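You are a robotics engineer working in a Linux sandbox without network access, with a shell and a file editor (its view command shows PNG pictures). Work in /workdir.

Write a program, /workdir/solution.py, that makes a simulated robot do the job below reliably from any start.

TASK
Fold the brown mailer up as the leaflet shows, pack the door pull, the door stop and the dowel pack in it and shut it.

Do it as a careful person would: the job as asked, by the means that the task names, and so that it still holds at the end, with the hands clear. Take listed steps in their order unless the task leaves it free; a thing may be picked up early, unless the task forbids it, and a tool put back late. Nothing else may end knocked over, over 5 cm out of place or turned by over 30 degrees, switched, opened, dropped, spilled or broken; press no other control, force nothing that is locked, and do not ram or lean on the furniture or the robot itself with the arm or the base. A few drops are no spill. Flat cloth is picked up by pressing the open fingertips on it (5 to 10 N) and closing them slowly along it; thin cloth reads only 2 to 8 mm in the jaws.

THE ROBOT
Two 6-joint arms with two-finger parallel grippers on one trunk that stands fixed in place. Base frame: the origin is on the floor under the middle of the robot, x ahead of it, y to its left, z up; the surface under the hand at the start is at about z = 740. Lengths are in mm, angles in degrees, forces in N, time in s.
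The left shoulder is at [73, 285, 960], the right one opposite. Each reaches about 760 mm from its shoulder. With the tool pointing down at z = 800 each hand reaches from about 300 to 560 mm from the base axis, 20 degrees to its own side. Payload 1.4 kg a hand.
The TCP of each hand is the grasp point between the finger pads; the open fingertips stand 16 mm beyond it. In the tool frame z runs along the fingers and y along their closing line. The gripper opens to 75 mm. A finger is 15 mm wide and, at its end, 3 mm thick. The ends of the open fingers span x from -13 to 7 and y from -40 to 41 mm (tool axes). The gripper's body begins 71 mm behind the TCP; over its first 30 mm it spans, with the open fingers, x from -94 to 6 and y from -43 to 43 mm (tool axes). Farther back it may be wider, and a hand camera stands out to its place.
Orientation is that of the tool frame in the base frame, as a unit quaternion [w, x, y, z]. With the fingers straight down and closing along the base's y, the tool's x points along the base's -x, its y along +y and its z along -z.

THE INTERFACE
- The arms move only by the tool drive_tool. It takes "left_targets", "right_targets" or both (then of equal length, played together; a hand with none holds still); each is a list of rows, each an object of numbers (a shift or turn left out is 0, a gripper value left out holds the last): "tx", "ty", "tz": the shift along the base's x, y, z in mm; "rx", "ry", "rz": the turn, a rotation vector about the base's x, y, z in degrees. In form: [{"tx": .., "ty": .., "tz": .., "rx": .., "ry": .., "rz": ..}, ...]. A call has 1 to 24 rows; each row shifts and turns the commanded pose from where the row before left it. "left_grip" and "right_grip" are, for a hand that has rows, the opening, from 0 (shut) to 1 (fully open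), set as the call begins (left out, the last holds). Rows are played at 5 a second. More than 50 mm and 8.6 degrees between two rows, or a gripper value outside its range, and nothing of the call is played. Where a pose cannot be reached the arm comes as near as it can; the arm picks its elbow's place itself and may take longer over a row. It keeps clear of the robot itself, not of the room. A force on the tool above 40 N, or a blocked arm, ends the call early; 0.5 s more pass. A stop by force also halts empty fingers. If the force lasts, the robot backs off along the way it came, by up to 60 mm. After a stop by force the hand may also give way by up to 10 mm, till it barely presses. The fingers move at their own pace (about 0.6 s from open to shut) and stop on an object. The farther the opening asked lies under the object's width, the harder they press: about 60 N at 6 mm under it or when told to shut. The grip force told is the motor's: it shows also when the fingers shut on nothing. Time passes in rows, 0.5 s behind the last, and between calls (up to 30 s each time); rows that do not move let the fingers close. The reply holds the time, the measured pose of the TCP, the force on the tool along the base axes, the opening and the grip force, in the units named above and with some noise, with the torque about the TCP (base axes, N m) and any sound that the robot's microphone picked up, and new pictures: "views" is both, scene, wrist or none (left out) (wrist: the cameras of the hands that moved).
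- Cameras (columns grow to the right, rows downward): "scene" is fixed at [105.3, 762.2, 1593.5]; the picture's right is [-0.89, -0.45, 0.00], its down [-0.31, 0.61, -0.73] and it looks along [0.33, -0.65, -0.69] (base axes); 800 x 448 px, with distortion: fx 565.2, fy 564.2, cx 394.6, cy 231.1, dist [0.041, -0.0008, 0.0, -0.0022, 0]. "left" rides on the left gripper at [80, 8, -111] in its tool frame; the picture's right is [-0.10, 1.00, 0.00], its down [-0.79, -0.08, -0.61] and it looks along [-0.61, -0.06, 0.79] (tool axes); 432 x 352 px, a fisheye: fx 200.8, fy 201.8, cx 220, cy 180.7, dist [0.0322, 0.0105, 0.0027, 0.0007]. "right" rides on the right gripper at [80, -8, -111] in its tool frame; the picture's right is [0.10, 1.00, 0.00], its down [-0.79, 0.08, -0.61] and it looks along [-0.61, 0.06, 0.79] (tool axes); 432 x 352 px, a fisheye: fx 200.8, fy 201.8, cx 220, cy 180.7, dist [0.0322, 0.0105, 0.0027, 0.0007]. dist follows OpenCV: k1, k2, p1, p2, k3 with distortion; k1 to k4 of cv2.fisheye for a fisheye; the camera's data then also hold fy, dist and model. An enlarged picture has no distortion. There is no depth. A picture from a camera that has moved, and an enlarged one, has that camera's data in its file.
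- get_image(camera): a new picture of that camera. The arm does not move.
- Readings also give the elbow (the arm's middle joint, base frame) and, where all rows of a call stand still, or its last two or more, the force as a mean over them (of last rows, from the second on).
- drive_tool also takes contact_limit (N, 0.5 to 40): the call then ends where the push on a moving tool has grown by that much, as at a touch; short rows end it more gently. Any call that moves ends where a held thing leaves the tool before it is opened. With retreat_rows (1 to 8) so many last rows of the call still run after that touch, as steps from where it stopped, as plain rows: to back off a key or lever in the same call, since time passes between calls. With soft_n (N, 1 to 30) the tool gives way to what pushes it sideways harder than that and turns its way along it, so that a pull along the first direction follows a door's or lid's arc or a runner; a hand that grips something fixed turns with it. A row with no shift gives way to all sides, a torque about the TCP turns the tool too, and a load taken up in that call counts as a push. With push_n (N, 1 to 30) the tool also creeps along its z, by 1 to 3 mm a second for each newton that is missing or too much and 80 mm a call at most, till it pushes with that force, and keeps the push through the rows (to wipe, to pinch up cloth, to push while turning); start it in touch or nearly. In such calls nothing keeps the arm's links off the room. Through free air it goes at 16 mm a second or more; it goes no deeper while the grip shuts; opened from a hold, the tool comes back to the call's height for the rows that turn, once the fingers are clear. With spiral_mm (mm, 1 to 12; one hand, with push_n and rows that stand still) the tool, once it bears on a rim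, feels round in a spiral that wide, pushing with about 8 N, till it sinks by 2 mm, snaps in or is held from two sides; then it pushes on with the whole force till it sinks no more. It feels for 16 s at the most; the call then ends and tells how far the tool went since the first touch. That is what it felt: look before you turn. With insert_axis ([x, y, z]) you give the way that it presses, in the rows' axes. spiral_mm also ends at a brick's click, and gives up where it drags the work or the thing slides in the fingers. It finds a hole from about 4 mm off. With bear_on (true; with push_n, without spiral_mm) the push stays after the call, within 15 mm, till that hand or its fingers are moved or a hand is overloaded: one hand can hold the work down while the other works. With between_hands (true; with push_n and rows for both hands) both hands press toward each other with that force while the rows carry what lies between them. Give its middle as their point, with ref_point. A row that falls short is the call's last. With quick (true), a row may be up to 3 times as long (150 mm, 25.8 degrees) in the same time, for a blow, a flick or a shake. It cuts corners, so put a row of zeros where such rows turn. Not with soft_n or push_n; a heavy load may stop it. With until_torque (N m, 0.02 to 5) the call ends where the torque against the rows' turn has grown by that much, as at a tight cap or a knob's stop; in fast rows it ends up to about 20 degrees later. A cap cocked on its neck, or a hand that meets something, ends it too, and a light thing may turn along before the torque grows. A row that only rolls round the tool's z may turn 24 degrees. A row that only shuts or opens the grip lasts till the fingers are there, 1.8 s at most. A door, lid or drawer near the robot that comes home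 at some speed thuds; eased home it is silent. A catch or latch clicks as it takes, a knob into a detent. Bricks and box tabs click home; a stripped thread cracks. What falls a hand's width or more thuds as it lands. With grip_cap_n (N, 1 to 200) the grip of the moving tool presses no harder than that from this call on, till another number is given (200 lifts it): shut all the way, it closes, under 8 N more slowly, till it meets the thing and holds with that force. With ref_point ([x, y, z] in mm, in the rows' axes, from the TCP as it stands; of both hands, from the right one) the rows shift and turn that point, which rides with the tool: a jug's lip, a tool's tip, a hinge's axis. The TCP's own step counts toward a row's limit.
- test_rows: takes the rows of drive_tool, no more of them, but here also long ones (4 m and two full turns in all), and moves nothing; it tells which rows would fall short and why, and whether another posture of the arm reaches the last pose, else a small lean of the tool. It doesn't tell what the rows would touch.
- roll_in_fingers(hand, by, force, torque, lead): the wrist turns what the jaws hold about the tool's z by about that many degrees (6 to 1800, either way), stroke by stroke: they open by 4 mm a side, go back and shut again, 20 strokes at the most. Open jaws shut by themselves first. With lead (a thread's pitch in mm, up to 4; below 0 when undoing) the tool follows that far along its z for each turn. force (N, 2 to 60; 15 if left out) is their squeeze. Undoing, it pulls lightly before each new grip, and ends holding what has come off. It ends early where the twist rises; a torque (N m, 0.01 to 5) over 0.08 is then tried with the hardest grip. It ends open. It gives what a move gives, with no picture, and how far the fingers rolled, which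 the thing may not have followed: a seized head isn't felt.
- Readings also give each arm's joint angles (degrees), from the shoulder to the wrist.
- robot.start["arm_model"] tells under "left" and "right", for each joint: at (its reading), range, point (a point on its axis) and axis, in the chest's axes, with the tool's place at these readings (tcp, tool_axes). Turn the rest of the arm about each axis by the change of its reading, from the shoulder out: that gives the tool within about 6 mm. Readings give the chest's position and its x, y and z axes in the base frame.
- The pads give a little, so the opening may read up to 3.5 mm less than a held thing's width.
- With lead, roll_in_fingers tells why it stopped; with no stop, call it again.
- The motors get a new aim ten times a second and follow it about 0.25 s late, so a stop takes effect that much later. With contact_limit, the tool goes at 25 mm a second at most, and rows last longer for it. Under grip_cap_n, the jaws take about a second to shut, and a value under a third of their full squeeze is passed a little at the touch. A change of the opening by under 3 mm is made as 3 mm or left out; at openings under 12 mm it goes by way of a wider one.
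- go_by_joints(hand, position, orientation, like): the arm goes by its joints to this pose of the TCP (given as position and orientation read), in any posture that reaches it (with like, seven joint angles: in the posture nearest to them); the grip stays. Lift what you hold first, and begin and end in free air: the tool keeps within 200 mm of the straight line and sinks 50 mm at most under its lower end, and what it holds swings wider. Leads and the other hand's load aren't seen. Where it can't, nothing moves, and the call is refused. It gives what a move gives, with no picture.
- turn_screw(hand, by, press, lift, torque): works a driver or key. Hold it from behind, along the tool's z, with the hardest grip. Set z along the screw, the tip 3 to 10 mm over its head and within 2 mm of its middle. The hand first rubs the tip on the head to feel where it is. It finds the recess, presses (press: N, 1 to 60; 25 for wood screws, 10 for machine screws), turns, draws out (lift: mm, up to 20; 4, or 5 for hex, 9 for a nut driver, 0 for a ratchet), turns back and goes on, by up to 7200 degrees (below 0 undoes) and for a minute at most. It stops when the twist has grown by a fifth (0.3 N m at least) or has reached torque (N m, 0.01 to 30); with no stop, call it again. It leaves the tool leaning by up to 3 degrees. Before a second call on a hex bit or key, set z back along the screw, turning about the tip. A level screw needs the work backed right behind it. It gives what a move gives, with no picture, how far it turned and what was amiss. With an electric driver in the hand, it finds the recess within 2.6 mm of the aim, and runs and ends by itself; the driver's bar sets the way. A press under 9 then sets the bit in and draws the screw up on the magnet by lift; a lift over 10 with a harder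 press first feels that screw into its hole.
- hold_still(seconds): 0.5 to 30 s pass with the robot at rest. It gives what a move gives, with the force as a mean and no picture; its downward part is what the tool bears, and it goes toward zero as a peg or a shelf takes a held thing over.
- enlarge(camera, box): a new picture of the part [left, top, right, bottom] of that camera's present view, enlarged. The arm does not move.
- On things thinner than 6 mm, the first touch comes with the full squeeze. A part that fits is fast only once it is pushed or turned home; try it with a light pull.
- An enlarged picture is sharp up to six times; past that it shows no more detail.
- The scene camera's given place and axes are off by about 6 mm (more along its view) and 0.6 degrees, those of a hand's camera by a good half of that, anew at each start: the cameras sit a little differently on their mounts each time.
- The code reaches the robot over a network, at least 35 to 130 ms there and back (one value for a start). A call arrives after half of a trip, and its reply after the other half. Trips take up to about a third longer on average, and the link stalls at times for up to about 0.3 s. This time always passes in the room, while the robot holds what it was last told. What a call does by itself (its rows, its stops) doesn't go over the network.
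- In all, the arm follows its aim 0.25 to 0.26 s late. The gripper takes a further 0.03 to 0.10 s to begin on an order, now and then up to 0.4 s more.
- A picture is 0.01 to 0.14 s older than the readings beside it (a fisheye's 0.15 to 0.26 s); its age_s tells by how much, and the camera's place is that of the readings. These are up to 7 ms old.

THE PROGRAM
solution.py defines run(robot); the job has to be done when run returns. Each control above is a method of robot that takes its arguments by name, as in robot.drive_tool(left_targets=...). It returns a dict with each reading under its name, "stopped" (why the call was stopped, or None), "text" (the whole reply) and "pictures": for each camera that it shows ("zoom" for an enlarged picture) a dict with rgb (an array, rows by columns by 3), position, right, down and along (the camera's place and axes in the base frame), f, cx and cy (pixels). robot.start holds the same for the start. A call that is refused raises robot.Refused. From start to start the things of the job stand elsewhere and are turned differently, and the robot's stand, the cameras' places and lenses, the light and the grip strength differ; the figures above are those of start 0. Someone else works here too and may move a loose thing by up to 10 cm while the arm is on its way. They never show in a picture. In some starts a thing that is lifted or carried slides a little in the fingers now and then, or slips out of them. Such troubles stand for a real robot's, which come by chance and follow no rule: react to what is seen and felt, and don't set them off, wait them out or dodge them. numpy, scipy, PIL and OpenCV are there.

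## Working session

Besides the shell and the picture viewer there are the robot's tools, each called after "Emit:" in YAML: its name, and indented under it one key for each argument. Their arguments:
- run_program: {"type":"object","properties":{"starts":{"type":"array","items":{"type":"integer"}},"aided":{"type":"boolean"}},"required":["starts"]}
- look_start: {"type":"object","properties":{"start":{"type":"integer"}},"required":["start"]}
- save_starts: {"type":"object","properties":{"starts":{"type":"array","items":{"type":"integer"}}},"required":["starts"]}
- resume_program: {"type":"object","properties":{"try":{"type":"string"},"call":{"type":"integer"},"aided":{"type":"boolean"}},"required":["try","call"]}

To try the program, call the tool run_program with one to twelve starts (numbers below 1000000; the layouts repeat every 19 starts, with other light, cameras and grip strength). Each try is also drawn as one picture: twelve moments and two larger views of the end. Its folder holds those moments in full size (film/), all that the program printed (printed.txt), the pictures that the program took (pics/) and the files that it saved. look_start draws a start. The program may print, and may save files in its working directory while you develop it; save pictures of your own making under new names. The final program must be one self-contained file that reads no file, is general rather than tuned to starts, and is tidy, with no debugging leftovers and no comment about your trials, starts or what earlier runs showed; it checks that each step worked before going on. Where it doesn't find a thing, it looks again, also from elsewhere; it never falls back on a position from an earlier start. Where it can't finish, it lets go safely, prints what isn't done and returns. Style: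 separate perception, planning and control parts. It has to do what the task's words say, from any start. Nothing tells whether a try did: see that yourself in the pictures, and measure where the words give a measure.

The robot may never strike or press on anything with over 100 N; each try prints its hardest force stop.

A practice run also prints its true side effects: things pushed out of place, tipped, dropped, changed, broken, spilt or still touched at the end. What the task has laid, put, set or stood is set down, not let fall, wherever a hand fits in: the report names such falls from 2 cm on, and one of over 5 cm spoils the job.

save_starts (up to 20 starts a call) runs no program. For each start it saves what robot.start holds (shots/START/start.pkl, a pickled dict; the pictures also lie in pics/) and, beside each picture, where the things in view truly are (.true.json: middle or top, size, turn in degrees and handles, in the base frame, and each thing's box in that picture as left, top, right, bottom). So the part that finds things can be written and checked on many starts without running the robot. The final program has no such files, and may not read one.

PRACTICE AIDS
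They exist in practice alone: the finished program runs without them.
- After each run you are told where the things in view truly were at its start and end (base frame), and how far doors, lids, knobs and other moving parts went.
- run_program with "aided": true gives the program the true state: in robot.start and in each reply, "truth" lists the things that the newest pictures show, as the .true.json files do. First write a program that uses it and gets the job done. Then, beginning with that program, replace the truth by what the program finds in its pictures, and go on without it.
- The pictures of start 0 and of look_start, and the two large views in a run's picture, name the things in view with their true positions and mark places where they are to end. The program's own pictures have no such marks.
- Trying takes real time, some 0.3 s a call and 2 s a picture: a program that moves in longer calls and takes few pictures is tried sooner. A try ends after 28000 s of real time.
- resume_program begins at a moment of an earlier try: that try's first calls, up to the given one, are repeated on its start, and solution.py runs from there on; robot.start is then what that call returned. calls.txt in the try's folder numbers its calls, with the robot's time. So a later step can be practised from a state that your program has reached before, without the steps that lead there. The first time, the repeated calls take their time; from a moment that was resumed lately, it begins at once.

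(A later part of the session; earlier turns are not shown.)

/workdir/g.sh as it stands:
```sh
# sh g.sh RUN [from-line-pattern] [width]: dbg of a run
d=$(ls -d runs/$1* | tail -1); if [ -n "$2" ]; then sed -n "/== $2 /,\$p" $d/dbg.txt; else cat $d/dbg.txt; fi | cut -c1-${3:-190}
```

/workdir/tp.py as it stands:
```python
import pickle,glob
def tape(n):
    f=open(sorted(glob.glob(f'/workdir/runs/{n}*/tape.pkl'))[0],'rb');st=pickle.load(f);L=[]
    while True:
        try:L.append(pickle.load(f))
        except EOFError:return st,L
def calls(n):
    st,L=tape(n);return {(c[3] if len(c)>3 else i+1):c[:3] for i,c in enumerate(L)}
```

```bash
cd /workdir; sh g.sh 088_start30 8 | grep -v '   true ' | grep -v ' tip ' | head -40; cat devf.py
```

```text
[136] == 8 fold the back wall up  t=300 cpu=16
[140] see back/341 base+back/263 q 0.94 442 -56 -141 d [-0.2  0.1] -0.9 front=29(32) back=22(20) Rbe=15
[143] see q 0.95 444 -61 -140 d [2.4 2.1] 0.7 front=29(28) back=21(20) Rbe=8(0)
[159] NOT SEEN back/279 Lbe/16 Rbe/17 q -0.03 0.15 0.13 -0.03 444 -61 -140 d [ 20.2 155.3] 29.7 front=29 back=86(52) Rbe=8(0)
[161] NOT SEEN back/279 Lbe/16 Rbe/17 q 0.07 0.25 0.27 0.09 444 -61 -140 d [ 20.2 155.3] 29.7 front=29 back=86(52) Rbe=8(0)
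[163] NOT SEEN back/279 Lbe/16 Rbe/17 q 0.11 0.37 0.38 0.11 444 -61 -140 d [ 20.2 155.3] 29.7 front=29 back=86(52) Rbe=8(0)
[163] SETBACK the mailer cannot be made out ['fold_back_wall:2319', 'inspect:1929']
[164]  TRUE 437 96 -170.1 tilt 0 back=52
[170] NOT SEEN back/279 Lbe/16 Rbe/17 front/10 lid/181 tuck/45 Rfe/11 Rw/36 Lfe/11 Lw/29 base+back/-1 q 0.04 0.16 0.18 0.04 444 -61 -140 d [ 20.2 155.3] 29.7 front=29(28) back=86(52) Rbe=8(0
[172] NOT SEEN back/279 Lbe/16 Rbe/17 front/10 lid/181 tuck/45 Rfe/11 Rw/36 Lfe/11 Lw/29 base+back/-1 q 0.15 0.22 0.22 0.15 444 -61 -140 d [ 20.2 155.3] 29.7 front=29(28) back=86(52) Rbe=8(0
[174] NOT SEEN back/279 Lbe/16 Rbe/17 front/10 lid/181 tuck/45 Rfe/11 Rw/36 Lfe/11 Lw/29 base+back/-1 q -0.31 0.64 0.67 -0.31 444 -61 -140 d [ 20.2 155.3] 29.7 front=29 back=86(52) Rbe=8(0)
[174] SETBACK the mailer cannot be made out ['fold_back_wall:2277', 'inspect:1929']
[175]  TRUE 437 96 -170.1 tilt 0 back=52
[181] NOT SEEN back/279 Lbe/16 Rbe/17 front/10 lid/181 tuck/45 Rfe/11 Rw/36 Lfe/11 Lw/29 base+back/-1 q 0.07 0.14 0.16 0.07 444 -61 -140 d [ 20.2 155.3] 29.7 front=29(28) back=86(52) Rbe=8(0
[183] NOT SEEN back/279 Lbe/16 Rbe/17 front/10 lid/181 tuck/45 Rfe/11 Rw/36 Lfe/11 Lw/29 base+back/-1 q 0.18 0.23 0.22 0.18 444 -61 -140 d [ 20.2 155.3] 29.7 front=29(28) back=86(52) Rbe=8(0
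[185] NOT SEEN back/279 Lbe/16 Rbe/17 front/10 lid/181 tuck/45 Rfe/11 Rw/36 Lfe/11 Lw/29 base+back/-1 q -0.30 0.62 0.66 -0.30 444 -61 -140 d [ 20.2 155.3] 29.7 front=29 back=86(52) Rbe=8(0)
[185] SETBACK the mailer cannot be made out ['fold_back_wall:2277', 'inspect:1929']
[186]  TRUE 437 96 -170.1 tilt 0 back=52
[192] NOT SEEN back/279 Lbe/16 Rbe/17 front/10 lid/181 tuck/45 Rfe/11 Rw/36 Lfe/11 Lw/29 base+back/-1 q 0.06 0.16 0.18 0.06 444 -61 -140 d [ 20.2 155.3] 29.7 front=29(28) back=86(52) Rbe=8(0
[194] NOT SEEN back/279 Lbe/16 Rbe/17 front/10 lid/181 tuck/45 Rfe/11 Rw/36 Lfe/11 Lw/29 base+back/-1 q 0.17 0.24 0.19 0.17 444 -61 -140 d [ 20.2 155.3] 29.7 front=29(28) back=86(52) Rbe=8(0
[196] NOT SEEN back/279 Lbe/16 Rbe/17 front/10 lid/181 tuck/45 Rfe/11 Rw/36 Lfe/11 Lw/29 base+back/-1 q -0.32 0.67 0.65 -0.32 444 -61 -140 d [ 20.2 155.3] 29.7 front=29 back=86(52) Rbe=8(0)
[196] SETBACK the mailer cannot be made out ['fold_back_wall:2277', 'inspect:1929']
[197]  TRUE 437 96 -170.1 tilt 0 back=52
[200] END t=563
import pickle as _pk, sys as _sys, types as _types, traceback as _tb, time as _time
np.set_printoptions(precision=1,suppress=True,linewidth=200)
_m=_types.ModuleType('sol');_sys.modules['sol']=_m
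for _k,_v in list(globals().items()):
    if isinstance(_v,(type,_types.FunctionType)) and getattr(_v,'__module__',None)==Job.__module__ and _v is not Job:
        _v.__module__='sol';setattr(_m,_k,_v)
Job.__module__='sol';_m.Job=Job
D=_types.SimpleNamespace(n=0,t=0,tie=None,truth=[],job=None)
def say(*a):
    with open('dbg.txt','a') as f: print(f'[{D.n}]',*[round(float(x),1) if isinstance(x,float) else x for x in a],file=f)
def pname(n): return n.replace('brown mailer ','').replace(' wall top',' top').replace(' wall','').replace('lid wing','wing').replace('tuck flap','tuck')
def short(n): return n.replace('left ','L').replace('right ','R').replace('front ear','fe').replace('back ear','be').replace('outer','o').replace('inner','i').replace('top','t').replace('wing','w')
class Tape:
    def __init__(s,robot):
        s.r=robot;s.Refused=robot.Refused;s.f=open('tape.pkl','wb');s.start=robot.start;_pk.dump(s.start,s.f)
    def __getattr__(s,name):
        def call(**k):
            try:r=dict(getattr(s.r,name)(**k))
            except s.Refused as e:r=str(e)
            D.n+=1;_pk.dump((name,k,r,D.n),s.f);s.f.flush()
            if isinstance(r,str):
                say('REFUSED',name,r[:200]);raise s.Refused(r)
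            D.t=r.get('t',D.t)
            if r.get('pictures'):D.truth=r.get('truth',[])
            if r.get('stopped') or 'short' in r['text']:say('STOP',r.get('stopped'),[l[:200] for l in r['text'].split('\n') if 'short' in l])
            for l in r['text'].split('\n'):
                if 'heard' in l: say('SOUND',l[:150])
            return r
        return call
def cal(p): return D.tie[1].point(D.tie[0].local(p))
def truebox():
    T=D.truth;F={pname(t['name']):t['now'] for t in T if 'now' in t}
    for t in T:
        if t['name']=='brown mailer' and D.tie:
            p=cal(t['centre']);return Mailer(p[0],p[1],t['yaw']+D.tie[1].yaw-D.tie[0].yaw,F),F,t
    return None,F,None
def truth(tag=''):
    b,F,t=truebox()
    say(tag,'TRUE',b and f'{b.x:.0f} {b.y:.0f} {wrap(b.yaw):.1f} tilt {t["tilt"]}',' '.join(f'{short(k)}={v:.0f}' for k,v in sorted(F.items()) if abs(v)>1.5))
def wares():
    b=truebox()[0]
    for t in D.truth:
        if t['name'] in WARES and D.tie:
            p=cal(t['centre']);say('   true',t['name'],p,'yaw',t['yaw'],'tilt',t['tilt'],*(['in box',b.local(p),wrap(t['yaw']+D.tie[1].yaw-D.tie[0].yaw-b.yaw)] if b and np.abs(b.local(p)[:2]).max()<110 else []))
def scene(tag=''):
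    D.job.robot.get_image(camera='scene');truth(tag)
def show(a,tag=''):
    p,R=a.pose();p0,R0=a.planned();b=D.job.box;say(tag,a.name[0],'tip',b.local(p),'err',(p-p0)@b.rot,to_rotvec(R@R0.T)@b.rot,'gap',a.gap)
def wrapm(cls,name,after=None,before=None):
    old=getattr(cls,name)
    def new(s,*a,**k):
        x=before and before(s,*a,**k)
        r=old(s,*a,**k)
        after and after(s,r,x,*a,**k)
        return r
    setattr(cls,name,new)
def _tie(s,*a):
    t=[t for t in D.truth if t['name']=='brown mailer']
    if not t and 'truth' in s.robot.start: s.robot.get_image(camera='scene');t=[t for t in D.truth if t['name']=='brown mailer']
    if t: D.tie=Mailer(*t[0]['centre'][:2],t[0]['yaw']),s.box;say('tie',s.box.origin-D.tie[0].origin,wrap(s.box.yaw-D.tie[0].yaw))
wrapm(Job,'calibrate',_tie)
_fit=MailerFit.__init__
def _fit2(s,*a,**k):_fit(s,*a,**k);D.fits.append(s.quality)
MailerFit.__init__=_fit2;D.fits=[]
def _abs0(s,view):
    D.fits=[]
    with open(f'ab_{D.n:04d}.pkl','wb') as f:_pk.dump((s.box,[_lean(v) for v in [*s.views[-2:],view]],{**dict.fromkeys(s.loose(),7),**s.doubts},s.shift,truebox()[:2]),f)
def _lean(v):
    v=copy.copy(v)
    for k in('logs','yellowness','redness','brightness'):v.__dict__.pop(k,None)
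    return v
def _abs(s,ok,x,view):
    b,F,t=truebox();e=s.box
    txt=' '.join(f'{short(k)}={e.folds[k]:.0f}'+(f'({F[k]:.0f})' if k in F else '') for k in PANELS if k not in s.locked and (abs(e.folds[k])>4 or abs(F.get(k,0))>4) or k in F and abs(F[k]-e.folds[k])>6)
    say('see' if ok else 'NOT SEEN',*[f'{short(k)}/{s.lead_of.get(k,-1):.0f}' for k,v in s.doubts.items() if v>=20],'q',' '.join(f'{q:.2f}' for q in D.fits),f'{e.x:.0f} {e.y:.0f} {wrap(e.yaw):.0f}',*(['d',b.local(e.origin)[:2],wrap(e.yaw-b.yaw)] if b else []),txt)
wrapm(Job,'absorb',_abs,_abs0)
_cand=Job.candidates
def _cand2(s,views,name,near=None):
    r=_cand(s,views,name,near)
    if _sys._getframe(1).f_code.co_name=='take':say('hover:');_ware(s,r[0] if r else None,0)
    return r
Job.candidates=_cand2
def _ware(s,w,x,*a):
    if not w:return say('ware not seen')
    t=[t for t in D.truth if t['name']==w.name]
    say('ware',w.name,f'{w.x:.0f} {w.y:.0f} {wrap(w.yaw):.0f} lie {w.lie}',*(['d',w.local(cal(t[0]['centre']))[:2],wrap(w.yaw-t[0]['yaw']-D.tie[1].yaw+D.tie[0].yaw)] if t and D.tie else []))
wrapm(Job,'close_look',_ware)
wrapm(Job,'transfer',before=lambda s,arm,ware,way:say('transfer',arm.name,ware.name,f'cost {way.cost:.0f}',*([f'end {way.end} tilt {way.tilt} lean {way.lean} put {way.put_lean} to {way.goal.x:.0f} {way.goal.y:.0f} {wrap(way.goal.yaw):.0f}'] if way.cost<1e9 else [])))
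wrapm(Job,'look_round',lambda s,*a:say('spots',' '.join(f'{short(k)}({b.x:.0f},{b.y:.0f},{b.yaw:.0f})' for k,b in s.layout.spots.items()),'table',s.table.low,s.table.high,{k:(round(w.x),round(w.y)) for k,w in s.wares.items()}))
def _rec(s,panels):
    e=_sys.exc_info()[1]
    if e:
        say('SETBACK',e,[f'{f.name}:{f.lineno}' for f in _tb.extract_tb(e.__traceback__)][1:-1]);[show(a) for a in s.arms if s.box];scene();wares()
        D.setbacks+=1
        if D.setbacks>MAXSET: raise SystemExit
wrapm(Job,'recover',before=_rec);D.setbacks=0;MAXSET=7
_attempt=Job.attempt
def _att(s,step,panels):
    i=D.i;D.i+=1
    if i<D.first:return None
    if i>UNTIL: raise SystemExit
    r,s.robot=s.robot,None
    s.views=[_lean(v) for v in s.views]
    with open(f'ck_{i:02d}.pkl','wb') as f:_pk.dump((D.n,_pk.dumps((s.__dict__,D.tie))),f)
    s.robot=r
    say(f'== {i} {D.names[i]}  t={D.t:.0f} cpu={_time.process_time()-D.cpu:.0f}')
    out=_attempt(s,step,panels)
    if 'pack' in D.names[i] or 'shut' in D.names[i]: scene();wares()
    return out
Job.attempt=_att
_init=Job.__init__
def _init2(s,robot):
    _init(s,robot);D.job=s;D.i=D.first=0;D.cpu=_time.process_time()
    if RESUME:
        D.n,b=_pk.load(open(RESUME,'rb'));d,D.tie=_pk.loads(b);D.first=int(RESUME[-6:-4])
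        d['robot']=robot
        for a,new in zip(d['arms'],s.arms):
            for k,v in new.__dict__.items():a.__dict__.setdefault(k,v)
        s.__dict__.update(d)
    D.names=[x[0] for x in s.steps()]
Job.__init__=_init2
_run=run
def run(robot):
    r=Tape(robot)
    if RESUME: r.start=_pk.load(open(RESUME.rsplit('/',1)[0]+'/tape.pkl','rb'));r.f.seek(0);r.f.truncate();_pk.dump(r.start,r.f)
    try:_run(r);say(f'END t={D.t:.0f}')
    except SystemExit: say('cut short')
    except Exception: say('CRASH',_tb.format_exc()[-1200:])
```

```bash
cd /workdir; sh g.sh 088_start19 8 | grep -v '   true ' | grep -v ' tip ' | cut -c1-170 | head -120
```

```text
[203] == 8 fold the back wall up  t=445 cpu=25
[207] see back/335 base+back/356 q 0.97 390 -32 -128 d [-0.3 -0.7] -0.2 base=20 front=30(32) back=20(20)
[210] see q 0.63 0.97 410 -44 -123 d [2.7 3.2] -0.2 front=30(21) back=21(21)
[210] SETBACK the mailer is not where it was ['fold_back_wall:2293', 'glance:1936']
[211]  TRUE 409 -40 -122.3 tilt 0 back=21 front=21
[218] see front/19 back/145 lid/103 tuck/8 Rfe/21 Rbe/5 Rw/24 Lfe/16 Lbe/5 Lw/11 base+back/66 q 0.99 411 -41 -123 d [-0.4 -2.3] -0.2 base=21 front=23(25) back=22(20) Lbe=
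[222] see front/162 back/344 lid/215 tuck/50 Rfe/6 Rbe/3 Rw/38 Lfe/23 Lbe/19 Lw/29 base+back/262 q 0.98 410 -42 -122 d [ 1.4 -1.9] -0.1 base=21 front=22(25) back=23(20)
[225] see q 0.97 420 -48 -121 d [2.7 3.6] -0.1 front=22(23) back=22(21)
[241] see back/230 Lbe/3 Rbe/7 q 0.99 423 -43 -121 d [-1.5  2.2] -0.3 front=26(25) back=98(97) Rbe=-36(-37)
[241] == 9 fold the front wall up  t=557 cpu=38
[244] see back/74 Lbe/2 Rbe/41 q 0.82 0.93 419 -42 -120 d [ 0.3 -1.3] -0.0 front=27(25) back=95(95) Rfe=-6(0) Rbe=-37(-37)
[254] see front/79 q 0.93 420 -43 -121 d [ 1.2 -1.8] -0.7 front=81(83) back=83(83) Rbe=-37 Lbe=-0(-37)
[254] == 10 fold the right back ear in  t=607 cpu=43
[256] see front/102 q 0.95 418 -43 -121 d [ 2.1 -2.6] -0.7 front=83(83) back=83(83) Rbe=-37 Lbe=-34(-37)
[263] see Rbe/23 q 0.98 423 5 -106 d [0.  2.9] -0.5 front=86(86) back=83(84) Rbe=-36 Lbe=-34(-38)
[272] see Rbe/17 back/126 q 0.95 425 6 -106 d [-1.5  4. ] -0.4 front=88(87) back=82(82) Rbe=92 Lbe=-34(-38)
[272] == 11 fold the right front ear in  t=665 cpu=49
[277] see Rfe/10 q 0.98 442 22 -88 d [0.6 4.1] -0.6 front=84(84) back=83(83) Rbe=93 Lbe=-34(-37)
[279] see Rfe/21 q 0.94 442 21 -88 d [1.2 4.2] -0.5 front=83(84) back=84(83) Rbe=98 Lbe=-35(-37)
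[287] see Rfe/16 back/51 q 0.98 443 22 -87 d [0.9 3.1] -0.8 front=83(84) back=83(83) Rfe=88(88) Rbe=97 Lbe=-32(-37)
[287] == 12 fold the left back ear in  t=706 cpu=52
[293] see q 0.98 442 23 -87 d [0.5 2.5] -0.9 front=80(83) back=83(83) Rfe=93(88) Rbe=96(93) Lbe=-33
[295] see q 0.97 441 22 -87 d [1.  0.8] -0.7 front=82(83) back=84(83) Rfe=88(88) Rbe=94(93) Lbe=-27
[303] see Lbe/26 q 0.96 424 -18 -75 d [-1.7 -3.8] -0.5 front=87(86) back=83(84) Rfe=88(87) Rbe=94(93) Lbe=-35
[313] see Lbe/21 back/71 q 0.96 426 -18 -75 d [-0.5 -1.6] -0.3 front=86(86) back=84(85) Rfe=88(87) Rbe=95(93) Lbe=-37
[313] SETBACK the ear did not stay in ['fold_ear:2400']
[314]  TRUE 428 -18 -74.3 tilt 0 back=85 front=86 Rbe=93 Rfe=87
[323] see front/45 back/94 lid/54 tuck/3 Rfe/17 Rbe/16 Rw/45 Lfe/8 Lbe/3 Lw/3 q 0.99 432 -18 -74 d [0.4 3.9] 0.0 front=81(83) back=86(85) tuck=5(1) Rfe=89(87) Rbe=94(93) 
[325] see front/66 back/306 lid/174 tuck/19 Rfe/64 Rbe/58 Rw/50 Lfe/7 Lbe/4 Lw/10 q 0.93 429 -16 -74 d [-1.4  2. ] 0.1 front=81(83) back=87(85) tuck=10(1) Rfe=88(87) Rbe=
[334] see Lbe/21 q 0.96 420 -15 -74 d [-1.6 -3. ] -1.1 front=88(87) back=86(86) tuck=10(1) Rfe=88(87) Rbe=94(93) Lbe=-37
[344] see Lbe/18 back/55 q 0.95 421 -16 -74 d [-0.6 -1.7] -0.1 front=87(87) back=79(80) tuck=9(1) Rfe=88(87) Rbe=94(93) Lbe=83
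[344] == 13 fold the left front ear in  t=857 cpu=63
[349] see Lfe/13 q 0.94 439 -21 -92 d [-0.1 -2.7] -1.0 front=85(86) back=79(80) tuck=9 Rfe=88(87) Rbe=94(93) Lbe=83(83)
[357] see Lfe/17 back/26 q 0.94 440 -21 -92 d [-0.3 -2.6] 0.0 front=86(86) back=79(80) tuck=9 Rfe=88(87) Rbe=94(93) Lfe=90(89) Lbe=83
[357] == 14 roll the left side wall over and click it home  t=892 cpu=65
[364] see Lbe/12 q 0.94 438 -20 -92 d [-0.9 -2.5] -0.5 front=87(87) back=80(80) tuck=9(1) Rfe=88(87) Rbe=95(93) Lfe=91(89) Lbe=84
[389] see Lo/36 q 0.92 445 -21 -93 d [-1.2 -3.4] -0.4 front=87(85) back=88(87) tuck=9(1) Rfe=94 Rbe=96 Lfe=89(90) Lbe=90(90) Lo=82(90) Lt=78(75) Li=100(104)
[392] SOUND heard: click, click
[393] == 15 roll the right side wall over and click it home  t=971 cpu=69
[395] see Ro/118 q 0.99 450 -23 -92 d [0.8 1.7] -0.1 tuck=9(1) Rfe=93(87) Rbe=95
[398] see Ro/119 q 0.96 448 -23 -92 d [1.2 0.1] -0.0 lid=-4(-0) tuck=9(1) Rfe=92(87) Rbe=89
[407] see Rbe/15 q 0.98 442 21 -88 d [0.4 2.7] -0.9 tuck=9(1) Rfe=92 Rbe=91
[415] STOP None ['right hand out of reach, approached as far as the arm can: row 20 (row 20: the arm would meet the other arm; short by 5.0 mm and 2.0 degrees)']
[415] SETBACK a move was cut short ['fold_side:2424', 'roll_side:2458', 'go:1204']
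[416]  TRUE 441 23 -87.3 tilt 0 back=88 front=90 Li=89 Lo=90 Lt=90 Rbe=92 Rfe=90 Ri=48 Ro=90 Rt=99
[425] see lid/1 tuck/3 Rfe/7 Rbe/1 Rw/16 Lw/3 Ro/43 Rt/32 Ri/19 q 0.99 443 23 -88 d [-0.   2.3] -0.3 tuck=9(1) Rfe=87(88) Rbe=29(90) Ro=47(48) Rt=43(53) Ri=33(22)
[429] see lid/73 tuck/13 Rfe/10 Rbe/3 Rw/17 Lw/4 Ro/101 Rt/32 Ri/39 q 0.95 441 22 -88 d [0.7 0.1] -0.2 tuck=7(1) Rfe=87(88) Rbe=31(90) Ro=47 Rt=48 Ri=28(22) Rw=-4 Lw=-7(-
[438] see Rbe/3 q 0.98 444 26 -88 d [0.1 3.5] -0.2 tuck=7(1) Rfe=87(88) Rbe=31 Ro=48 Rt=47 Ri=28(22) Rw=-4(0) Lw=-7(-0)
[440] see Rbe/2 q 0.86 444 26 -88 d [-0.3  4.1] -0.2 tuck=7(1) Rfe=87(88) Rbe=71 Ro=48 Rt=47(53) Ri=29(22) Rw=-4(0) Lw=-8(-0)
[442] see Rbe/7 q 0.98 444 26 -87 d [-0.3  4.2] -0.2 tuck=7 Rfe=87(88) Rbe=70 Ro=48 Rt=47(53) Ri=29(22) Rw=-4(0) Lw=-8(-0)
[450] STOP None ['right hand out of reach, approached as far as the arm can: row 20 (row 20: the arm would meet the other arm; short by 6.0 mm and 3.0 degrees)']
[450] SETBACK a move was cut short ['fold_side:2424', 'roll_side:2458', 'go:1204']
[451]  TRUE 439 19 -88.3 tilt 0 back=88 front=90 Li=89 Lo=90 Lt=90 Rbe=90 Rfe=90 Ri=45 Ro=90 Rt=99
[460] see lid/2 tuck/2 Rfe/6 Rbe/1 Ro/98 Rt/34 Ri/38 Rw/33 Lw/2 q 0.99 441 19 -89 d [-0.2  3.4] -0.4 tuck=7(1) Rfe=86(88) Rbe=70(90) Ro=48(50) Rt=52(56) Ri=29(23) Lw=-8
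[464] see lid/88 tuck/12 Rfe/6 Rbe/3 Ro/105 Rt/35 Ri/43 Rw/28 Lw/4 q 0.92 439 18 -89 d [1.1 1.3] -0.4 tuck=7(1) Rfe=87(88) Rbe=69(90) Ro=50 Rt=41 Ri=38(23) Rw=-4 Lw=-12(-
[473] see Rbe/4 q 1.00 440 22 -88 d [-0.6  3.4] -0.8 tuck=7(1) Rfe=87(88) Rbe=69 Ro=50 Rt=41 Ri=38(23) Lw=-12(-0)
[475] see Rbe/5 q 0.92 440 22 -88 d [-1.1  3.7] -0.8 tuck=7(1) Rfe=87(88) Rbe=71(90) Ro=50 Rt=41 Ri=38(23) Lw=-12(-0)
[477] see Rbe/6 q 0.97 440 22 -88 d [-0.9  3.5] -0.7 tuck=7 Rfe=87(88) Rbe=76 Ro=50 Rt=41(56) Ri=39(23) Lw=-12(-0)
[485] STOP None ['right hand out of reach, approached as far as the arm can: row 20 (row 20: the arm would meet the other arm; short by 6.0 mm and 3.0 degrees)']
[485] SETBACK a move was cut short ['fold_side:2424', 'roll_side:2458', 'go:1204']
[486]  TRUE 438 21 -88.3 tilt 0 back=88 front=90 Li=89 Lo=90 Lt=90 Rbe=90 Rfe=90 Ri=48 Ro=89 Rt=98
[495] see lid/1 tuck/2 Rfe/5 Rbe/2 Ro/95 Rt/25 Ri/35 Rw/31 Lw/3 q 0.99 441 21 -89 d [-0.7  3.7] -0.3 tuck=7(1) Rfe=86(88) Rbe=76(90) Ro=49(50) Rt=40(57) Ri=44(24) Lw=-12
[499] see lid/86 tuck/12 Rfe/4 Rbe/3 Ro/110 Rt/32 Ri/42 Rw/28 Lw/3 q 0.94 439 20 -89 d [0.5 1.1] -0.2 tuck=6(1) Rfe=87(88) Rbe=76(90) Ro=50 Rt=39 Ri=44(24) Lw=-15(-0)
[508] see Rbe/3 q 0.99 441 20 -89 d [0.3 3.1] -0.3 tuck=6(1) Rfe=87(88) Rbe=76 Ro=50 Rt=39 Ri=43(24) Lw=-15(-0)
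[510] see Rbe/5 q 0.95 441 20 -89 d [-0.3  3.8] -0.4 tuck=6(1) Rfe=87(88) Rbe=79(90) Ro=50 Rt=39 Ri=42(24) Lw=-15(-0)
[512] see Rbe/4 q 0.98 441 20 -89 d [0.  3.7] -0.2 tuck=6 Rfe=87(88) Rbe=81 Ro=50 Rt=40(57) Ri=42(24) Lw=-15(-0)
[520] STOP None ['right hand out of reach, approached as far as the arm can: row 20 (row 20: the arm would meet the other arm; short by 5.0 mm and 3.0 degrees)']
[520] SETBACK a move was cut short ['fold_side:2424', 'roll_side:2458', 'go:1204']
[521]  TRUE 438 20 -88.3 tilt 0 back=89 front=91 Li=89 Lo=90 Lt=90 Rbe=90 Rfe=90 Ri=49 Ro=89 Rt=98
[521] cut short
```

```bash
cd /workdir; cat rc.py ck.py; python3 rc.py 088_start30 141 158 left right | cut -c1-200
```

```text
"readings of calls: python3 rc.py RUN first last [hand]"
import sys,numpy as np
from tp import calls
np.set_printoptions(precision=1,suppress=True,linewidth=200)
L=calls(sys.argv[1])
for n in range(int(sys.argv[2]),int(sys.argv[3])+1):
    name,k,r=L[n]
    if isinstance(r,str):print(n,name,r);continue
    s=f"{n} {name[:5]} t={r.get('t',0):.1f}"
    for h in sys.argv[4:] or ('left','right'):
        if h+'_position' in r and (h+'_targets' in k or len(sys.argv)>4):
            s+=f" {h[0]}[{len(k.get(h+'_targets',[]))}] {np.array(r[h+'_position'])} F{np.array(r[h+'_wrist_force'])} gap {r[h+'_finger_gap']} g{r[h+'_gripper_force']}"
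    print(s)
"load a checkpoint offline"
import sys,glob,pickle,types
g={'__name__':'x'};exec(compile(open('/workdir/solution.py').read(),'s','exec'),g);globals().update({k:v for k,v in g.items() if k!='__name__'})
def job(run,step):
    n,b=pickle.load(open(sorted(glob.glob(f'/workdir/runs/{run}*/ck_{step:02d}.pkl'))[0],'rb'));d,D.tie=pickle.loads(b)
    j=Job.__new__(Job);j.__dict__.update(d);return j
from tp import calls
def view_at(j,L,n):
    m=n
    while 'left_position' not in L[m][2]:m-=1
    for a in j.arms:a.read(L[m][2]);a.sense=np.zeros(6);a.played()
    name=L[n][1]['camera'];a=getattr(j,name);D.truth=L[n][2].get('truth',[])
    return j.cameras[a].view(L[n][2]['pictures'][name],j.other(a))
141 drive t=319.5 l[16] [422.2   5.8 740.4] F[-4.   4.2 18.2] gap 0.0 g0.1 r[0] [ 500.3 -349.7  923.2] F[ 1.8 -2.1  0.1] gap 0.0 g0.1
142 hold_ t=320.7 l[0] [422.1   5.9 740.3] F[-2.8  3.2 19.1] gap 0.0 g0.0 r[0] [ 500.3 -349.7  923.2] F[ 1.9 -1.7 -0.5] gap 0.0 g0.0
143 get_i t=0.0
144 drive t=326.8 l[0] [422.3   6.1 740.3] F[-3.4  3.7 18.5] gap 0.0 g0.1 r[24] [ 456.1 -177.8  850.8] F[ 1.2 -2.3 -1.6] gap 0.0 g0.1
145 drive t=329.6 l[0] [422.4   6.1 740.3] F[-2.6  3.  18.8] gap 0.0 g0.0 r[11] [ 419.6 -116.5  805. ] F[ 3.2 -3.2  2.4] gap 0.0 g0.1
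146 drive t=331.8 l[8] [386.1  30.1 796.1] F[ 1.2 -0.6 -1.2] gap 0.0 g0.0 r[0] [ 417.2 -113.7  805.1] F[ 2.3 -0.8  1.1] gap 0.0 g0.1
147 drive t=337.3 l[24] [377.9 341.1 890.5] F[-0.3  0.1 -1.6] gap 0.0 g0.0 r[0] [ 413. -112.  804.] F[ 1.6  0.5 -1.4] gap 0.0 g0.0
148 drive t=341.3 l[17] [233.  465.5 978. ] F[-0.2 -0.4 -1.1] gap 0.0 g0.1 r[0] [ 412.6 -111.9  803.9] F[ 0.9  0.3 -0.9] gap 0.0 g0.1
149 drive t=345.2 l[0] [233.  465.7 978.4] F[-0.3 -1.1 -0.9] gap 0.0 g0.0 r[17] [ 380.  -111.6  757.3] F[-0.6 -3.6  9.5] gap 0.0 g0.1
150 drive t=346.6 l[0] [233.  465.8 978.5] F[ 0.1 -0.3 -1.6] gap 0.0 g0.1 r[4] [ 381.  -110.4  759.4] F[ 0.3 -3.4  3. ] gap 0.0 g1.1
151 drive t=347.9 l[0] [233.2 465.9 978.4] F[-1.4 -0.3 -2. ] gap 0.0 g0.0 r[4] [408.  -95.6 768.5] F[ 0.3 -1.3 -1.9] gap 0.0 g0.1
152 drive t=349.3 l[0] [233.3 466.  978.5] F[-0.5 -1.  -1. ] gap 0.0 g0.0 r[4] [415.8 -91.8 782.1] F[-0.4  0.3 -1.5] gap 0.0 g0.0
153 drive t=350.6 l[0] [233.3 466.1 978.6] F[-0.3 -0.2 -1. ] gap 0.0 g0.1 r[4] [411.5 -91.1 783.7] F[-0.3 -0.1 -1.7] gap 0.0 g0.0
154 drive t=352.0 l[0] [233.4 466.2 978.7] F[-0.1 -1.8 -0.8] gap 0.0 g0.1 r[4] [410.2 -92.1 783.7] F[ 0.8 -0.1 -2.9] gap 0.0 g0.0
155 drive t=353.3 l[0] [233.4 466.2 978.7] F[-1.1 -0.2 -1.7] gap 0.0 g0.0 r[4] [410.4 -91.7 785.2] F[-0.7 -0.2 -0.1] gap 0.0 g0.1
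156 drive t=357.5 l[0] [233.4 466.5 979.1] F[-0.9 -0.1 -0.9] gap 0.0 g0.0 r[18] [ 425.3 -300.3  905.2] F[ 0.1  0.1 -1.6] gap 0.0 g0.1
157 drive t=363.1 l[0] [233.5 466.7 979.4] F[ 0.5 -1.3 -1.4] gap 0.0 g0.0 r[24] [ 383.3 -128.3 1095.8] F[ 0.1  0.1 -0.9] gap 0.0 g0.0
158 drive t=366.4 l[0] [233.6 466.8 979.6] F[ 0.5 -0.8 -0.2] gap 0.0 g0.1 r[14] [ 399.7 -101.8  970.9] F[ 0.1 -0.1  0.2] gap 0.0 g0.1
```

```bash
cd /workdir; cat f/geometry.py | sed -n 60,134p; sed -n 1,205p f/models.py
```

```text
def axes(fingers, camera):
    """Tool orientation from the way the fingers point and the side on which the camera sits."""
    z = unit(fingers)
    x = unit(np.asarray(camera, float) - z * (np.asarray(camera, float) @ z))
    return np.column_stack([x, np.cross(z, x), z])


def slope(azimuth, dip):
    """Direction toward an azimuth and down by an angle."""
    return np.array([cos(azimuth) * cos(dip), sin(azimuth) * cos(dip), -sin(dip)])


def leaning(azimuth, tilt=0, roll=0):
    """Tool orientation with the fingers tilted from straight down toward an azimuth."""
    return turn(UP, azimuth) @ turn((0, 1, 0), -tilt) @ np.diag([-1.0, 1, -1]) @ turn(UP, roll)


class Chain:
    """Kinematics of one arm."""
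    JOINTS = [0, 1, 3, 4, 5, 6]
    STRETCHED = np.array([[180], [180], [158], [180], [180], [180]])

    def __init__(self, model, chest=(0, 0, 960.0)):
        self.at = np.array(model['at'])[self.JOINTS]
        self.range = np.minimum(np.array(model['range'])[self.JOINTS], self.STRETCHED)
        self.points = np.array(model['point'])[self.JOINTS] + chest
        self.axes = np.array([unit(model['axis'][j]) for j in self.JOINTS])
        self.tcp = np.array(model['tcp']) + chest
        self.rot = Rotation.from_matrix(np.array(model['tool_axes']).T).as_matrix()

    def corrected(self, errors):
        """This chain with offsets in its six joints and a tilt of its mount."""
        chain, tilt, foot = copy.copy(self), from_rotvec(errors[6:9]), self.points[0]
        chain.at = self.at - errors[:6]
        chain.points, chain.tcp = foot + (self.points - foot) @ tilt.T, foot + tilt @ (self.tcp - foot)
        chain.axes, chain.rot = self.axes @ tilt.T, tilt @ self.rot
        return chain

    def links(self, q):
        """TCP, tool axes, and a point and the direction of each joint axis."""
        rot, shift, points, directions = np.eye(3), np.zeros(3), [], []
        for point, axis, angle in zip(self.points, self.axes, q - self.at):
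            points.append(rot @ point + shift)
            directions.append(rot @ axis)
            step = turn(axis, angle)
            shift = shift + rot @ (point - step @ point)
            rot = rot @ step
        return rot @ self.tcp + shift, rot @ self.rot, np.array(points), np.array(directions)

    def pose(self, q):
        return self.links(q)[:2]

    def solve(self, tcp, rot, q, steps=60):
        """Joint angles for a pose, sought from q, and by how much they miss it."""
        low, high = self.range.T
        best, damping = None, 100.0
        for _ in range(steps):
            p, r, points, directions = self.links(q)
            error = np.r_[tcp - p, 200 * np.radians(to_rotvec(rot @ r.T))]
            miss = np.linalg.norm(error)
            if best is None or miss < best[1]:
                best = q, miss, error, np.c_[np.cross(directions, p - points), 200 * directions].T
                damping = max(100.0, damping / 3)
            else:
                damping *= 6
            q, miss, error, jac = best
            if miss < 0.05 or damping > 1e7:
                break
            push = jac.T @ error
            jac = jac * ~(((q <= low) & (push < 0)) | ((q >= high) & (push > 0)))
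            step = np.degrees(jac.T @ np.linalg.solve(jac @ jac.T + damping * np.eye(6), error))
            q = np.clip(q + step * 25 / max(25, np.abs(step).max()), low, high)
        return best[:2]
from geometry import *


def mailer_panels():
    """Outline, hinge and parent of each panel, in the plane of the flat blank: u across, v toward the lid."""
    panels = {}

    def add(name, parent, pivot, axis, outline):
        panels[name] = dict(parent=parent, pivot=np.array([*pivot, 0.0]), axis=np.array([*axis, 0.0]),
                            outline=np.array(outline, float))

    def both(half):
        return half + [(-u, v) for u, v in half[::-1]]

    add('base', None, (0, 64), (-1, 0), both([(108.3, -64), (108.3, 64)]))
    add('front', 'base', (0, -64), (-1, 0),
        both([(0.1, -126), (6, -127.5), (10, -132), (11, -136.5), (105.3, -136.5), (105.3, -64)]))
    add('back', 'base', (0, 64), (1, 0), both([(105.3, 64), (105.3, 137)]))
    add('lid', 'back', (0, 137), (1, 0), both([(97.3, 137), (97.3, 261.4)]))
    add('tuck', 'lid', (0, 261.4), (1, 0),
        both([(93, 261.4), (93, 306), (91.3, 314.4), (86.6, 321.6), (79.4, 326.3), (71, 328)]))
    flaps = [
        ('front ear', 'front', 105,
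         [(105, -135), (140, -132.5), (165, -119.3), (165, -71), (161, -67.3), (105, -67.3)]),
        ('back ear', 'back', 105, [(105, 67.3), (161, 67.3), (165, 71), (165, 119.3), (140, 132.5), (105, 135)]),
        ('outer', 'base', 108.3, [(108.3, -65.2), (181.3, -65.2), (181.3, 65.2), (108.3, 65.2)]),
        ('top', 'outer', 181.3, [(181.3, -61.3), (188.1, -61.2), (188.1, 61.2), (181.3, 61.3)]),
        ('inner', 'top', 188.1, [(188.1, -61.2), (259.7, -58.2), (259.7, 58.2), (188.1, 61.2)]),
        ('wing', 'lid', 97.1, [(97.1, 139), (107, 140), (118, 144), (129, 151), (141, 162), (152, 175.5),
                               (162, 191), (162, 231), (97.1, 254)])]
    for side, s in (('right', 1), ('left', -1)):
        for name, parent, u, outline in flaps:
            parent = parent if parent in panels else f'{side} {parent}'
            add(f'{side} {name}', parent, (s * u, 0), (0, -s), [(s * a, b) for a, b in outline][::s])
    return panels


def inside(outline, points):
    """Which points lie in a polygon."""
    x, y = points[..., 0, None], points[..., 1, None]
    a, b = outline, np.roll(outline, -1, 0)
    lean = (b[:, 0] - a[:, 0]) / (b[:, 1] - a[:, 1] + 1e-12)
    return (((a[:, 1] > y) != (b[:, 1] > y)) & (x < a[:, 0] + lean * (y - a[:, 1]))).sum(-1) % 2 == 1


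def fill(outline, step):
    """Points that cover a polygon and its rim."""
    low, high = outline.min(0), outline.max(0)
    grid = np.stack(np.meshgrid(*[np.arange(a + step / 2, b, step) for a, b in zip(low, high)]), -1).reshape(-1, 2)
    rim = [np.linspace(a, b, 1 + int(np.linalg.norm(b - a) / step), endpoint=False)
           for a, b in zip(outline, np.roll(outline, -1, 0))]
    points = np.vstack([grid[inside(outline, grid)], *rim])
    return np.c_[points, np.zeros(len(points))]


def rim_samples():
    """Points along the rim of every panel: the panel's number, the point and the way out of the panel."""
    samples = []
    for number, panel in enumerate(PANELS.values()):
        for a, b in zip(panel['outline'], np.roll(panel['outline'], -1, 0)):
            count = round(np.linalg.norm(b - a) / 6.5)
            samples += [(number, [*(a + (i + 0.5) / count * (b - a)), 0], unit([b[1] - a[1], a[0] - b[0], 0]))
                        for i in range(count)]
    return [np.array(column) for column in zip(*samples)]


def panel_raster():
    """The number of the panel at each square millimetre of the blank, or -1."""
    raster = np.full((2 * RASTER, 2 * RASTER), -1, np.int8)
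    for number, panel in enumerate(PANELS.values()):
        cv2.fillPoly(raster, [np.round(panel['outline'][:, ::-1] + RASTER).astype(np.int32)], number)
    return raster


def panel_at(points):
    i, j = np.moveaxis(np.clip(np.round(points[..., :2]) + RASTER, 0, 2 * RASTER - 1).astype(int), -1, 0)
    return PANEL_RASTER[i, j]


CARD = 3.0
RASTER = 340
PANELS = mailer_panels()
PANEL_RASTER = panel_raster()
SURFACES = [fill(panel['outline'], 9) for panel in PANELS.values()]
RIM_PANEL, RIM_POINT, RIM_OUT = rim_samples()
BLANK_RIM = (panel_at(RIM_POINT + 2 * RIM_OUT) < 0) & (panel_at(RIM_POINT + 5 * RIM_OUT) < 0)


class Placed:
    """Something that lies level, at a place and a yaw."""

    def __init__(self, x, y, yaw, floor=TABLE):
        self.x, self.y, self.yaw = x, y, yaw
        self.rot = turn(UP, yaw)
        self.origin = np.array([x, y, floor])

    def point(self, local):
        return self.origin + np.asarray(local, float) @ self.rot.T

    def local(self, point):
        return (np.asarray(point, float) - self.origin) @ self.rot


class Mailer(Placed):
    """Where the mailer lies and how far each crease is folded; the base's own angle tips it up at the front."""

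    def __init__(self, x, y, yaw, folds=None):
        super().__init__(x, y, yaw)
        self.folds = {**dict.fromkeys(PANELS, 0.0), **(folds or {})}

    def folded(self, folds):
        return Mailer(self.x, self.y, self.yaw, {**self.folds, **folds})

    def at(self, x, y, yaw):
        return Mailer(x, y, yaw, self.folds)

    def toward(self, goal, part):
        """The state that lies part of the way from this one to another."""
        folds = {name: angle + part * (goal.folds[name] - angle) for name, angle in self.folds.items()}
        x, y, _ = self.origin + part * (goal.origin - self.origin)
        return Mailer(x, y, self.yaw + part * wrap(goal.yaw - self.yaw), folds)

    def apart(self, other):
        """How far the rim of the base lies from that of another."""
        return np.linalg.norm(self.origin - other.origin) + 2 * abs(wrap(self.yaw - other.yaw))

    @cached_property
    def frames(self):
        """Rotation and shift that take each panel's mid-plane from the flat blank into the room."""
        frames = {}
        for name, panel in PANELS.items():
            rot, shift = frames.get(panel['parent'], (self.rot, self.origin + UP * CARD / 2))
            fold = turn(panel['axis'], self.folds[name])
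            frames[name] = rot @ fold, shift + rot @ (panel['pivot'] - fold @ panel['pivot'])
        return frames

    @cached_property
    def stacked(self):
        return [np.array(column) for column in zip(*self.frames.values())]

    def on(self, name, u, v, off=0.0):
        """Place of a point of the flat blank that rides with a panel, off its outer face, and the panel's axes."""
        rot, shift = self.frames[name]
        return rot @ [u, v, -off] + shift, rot

    def carried(self, numbers, points):
        """Places of points of the flat blank that ride with the panels of these numbers."""
        rots, shifts = self.stacked
        return np.einsum('nij,nj->ni', rots[numbers], points) + shifts[numbers]

    def faces(self):
        return [panel['outline'] @ rot.T[:2] + shift
                for panel, (rot, shift) in zip(PANELS.values(), self.frames.values())]

    def cloud(self):
        return np.vstack([surface @ rot.T + shift for surface, (rot, shift) in zip(SURFACES, self.frames.values())])

    def cast(self, eye, points):
        """Distance from an eye to the first panel on its way to each point, or infinity, and that panel's number."""
        rots, shifts = self.stacked
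        rays = (points - eye) / np.linalg.norm(points - eye, axis=1)[:, None]
        start, ways = np.einsum('pi,pij->pj', eye - shifts, rots)[:, None], rays @ rots
        distance = -start[..., 2] / (ways[..., 2] + 1e-9)
        hit = (panel_at(start + distance[..., None] * ways) == np.arange(len(rots))[:, None]) & (distance > 0)
        distance = np.where(hit, distance, np.inf)
        return distance.min(0), distance.argmin(0)


WARES = {
    'door pull': dict(profile=[(-65, 17), (-65, -17), (-45, -17), (-39, 4), (39, 4), (45, -17), (65, -17), (65, 17)],
                      thickness=16, grip=(0, 10.5), width=13, twist=0, squeeze=35, lies=(0, 1, 3),
                      tint=(0.12, 0.1)),
    'door stop': dict(profile=[(-55, 15), (-55, -15), (55, -15), (55, -12)],
                      thickness=17, grip=(-16, -4.8), width=21, twist=-7, squeeze=25, lies=(0, 1, 2),
                      tint=(-0.1, 0.15)),
    'dowel pack': dict(profile=[(-40, 22.5), (-40, -22.5), (40, -22.5), (40, 22.5)],
                       thickness=16, grip=(0, 0), width=45, twist=0, squeeze=7, lies=(0, 1),
                       tint=(-0.5, 0.24))}


class Ware(Placed):
    """A thing to be packed: a prism, rolled about its length by so many quarter turns."""

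    def __init__(self, name, x, y, yaw, lie=0, floor=TABLE):
        super().__init__(x, y, yaw, floor)
        kind, roll = WARES[name], turn(U, 90 * lie)
        self.name, self.lie, self.squeeze = name, lie, kind['squeeze']
        ends = np.array([[(u, v, s * kind['thickness'] / 2) for u, v in kind['profile']] for s in (-1, 1)]) @ roll.T
        self.corners = ends - UP * ends[..., 2].min()
        self.height = self.corners[..., 2].max()
        self.grip = roll @ [*kind['grip'], 0] * [1, 1, 0]
        self.width = kind['thickness'] if lie % 2 else kind['width']
        self.twist = kind['twist'] * cos(90 * lie)

    def at(self, x, y, yaw, floor=TABLE):
        return Ware(self.name, x, y, yaw, self.lie, floor)

    def faces(self):
        near, far = self.point(self.corners)
        return [near, far, *np.stack([near, np.roll(near, -1, 0), np.roll(far, -1, 0), far], 1)]

    def cloud(self):
        low, high = self.corners.min((0, 1)), self.corners.max((0, 1))
        footprint = np.array([low[:2], (high[0], low[1]), high[:2], (low[0], high[1])])
        return self.point(fill(footprint, 10) + UP * self.height)
```

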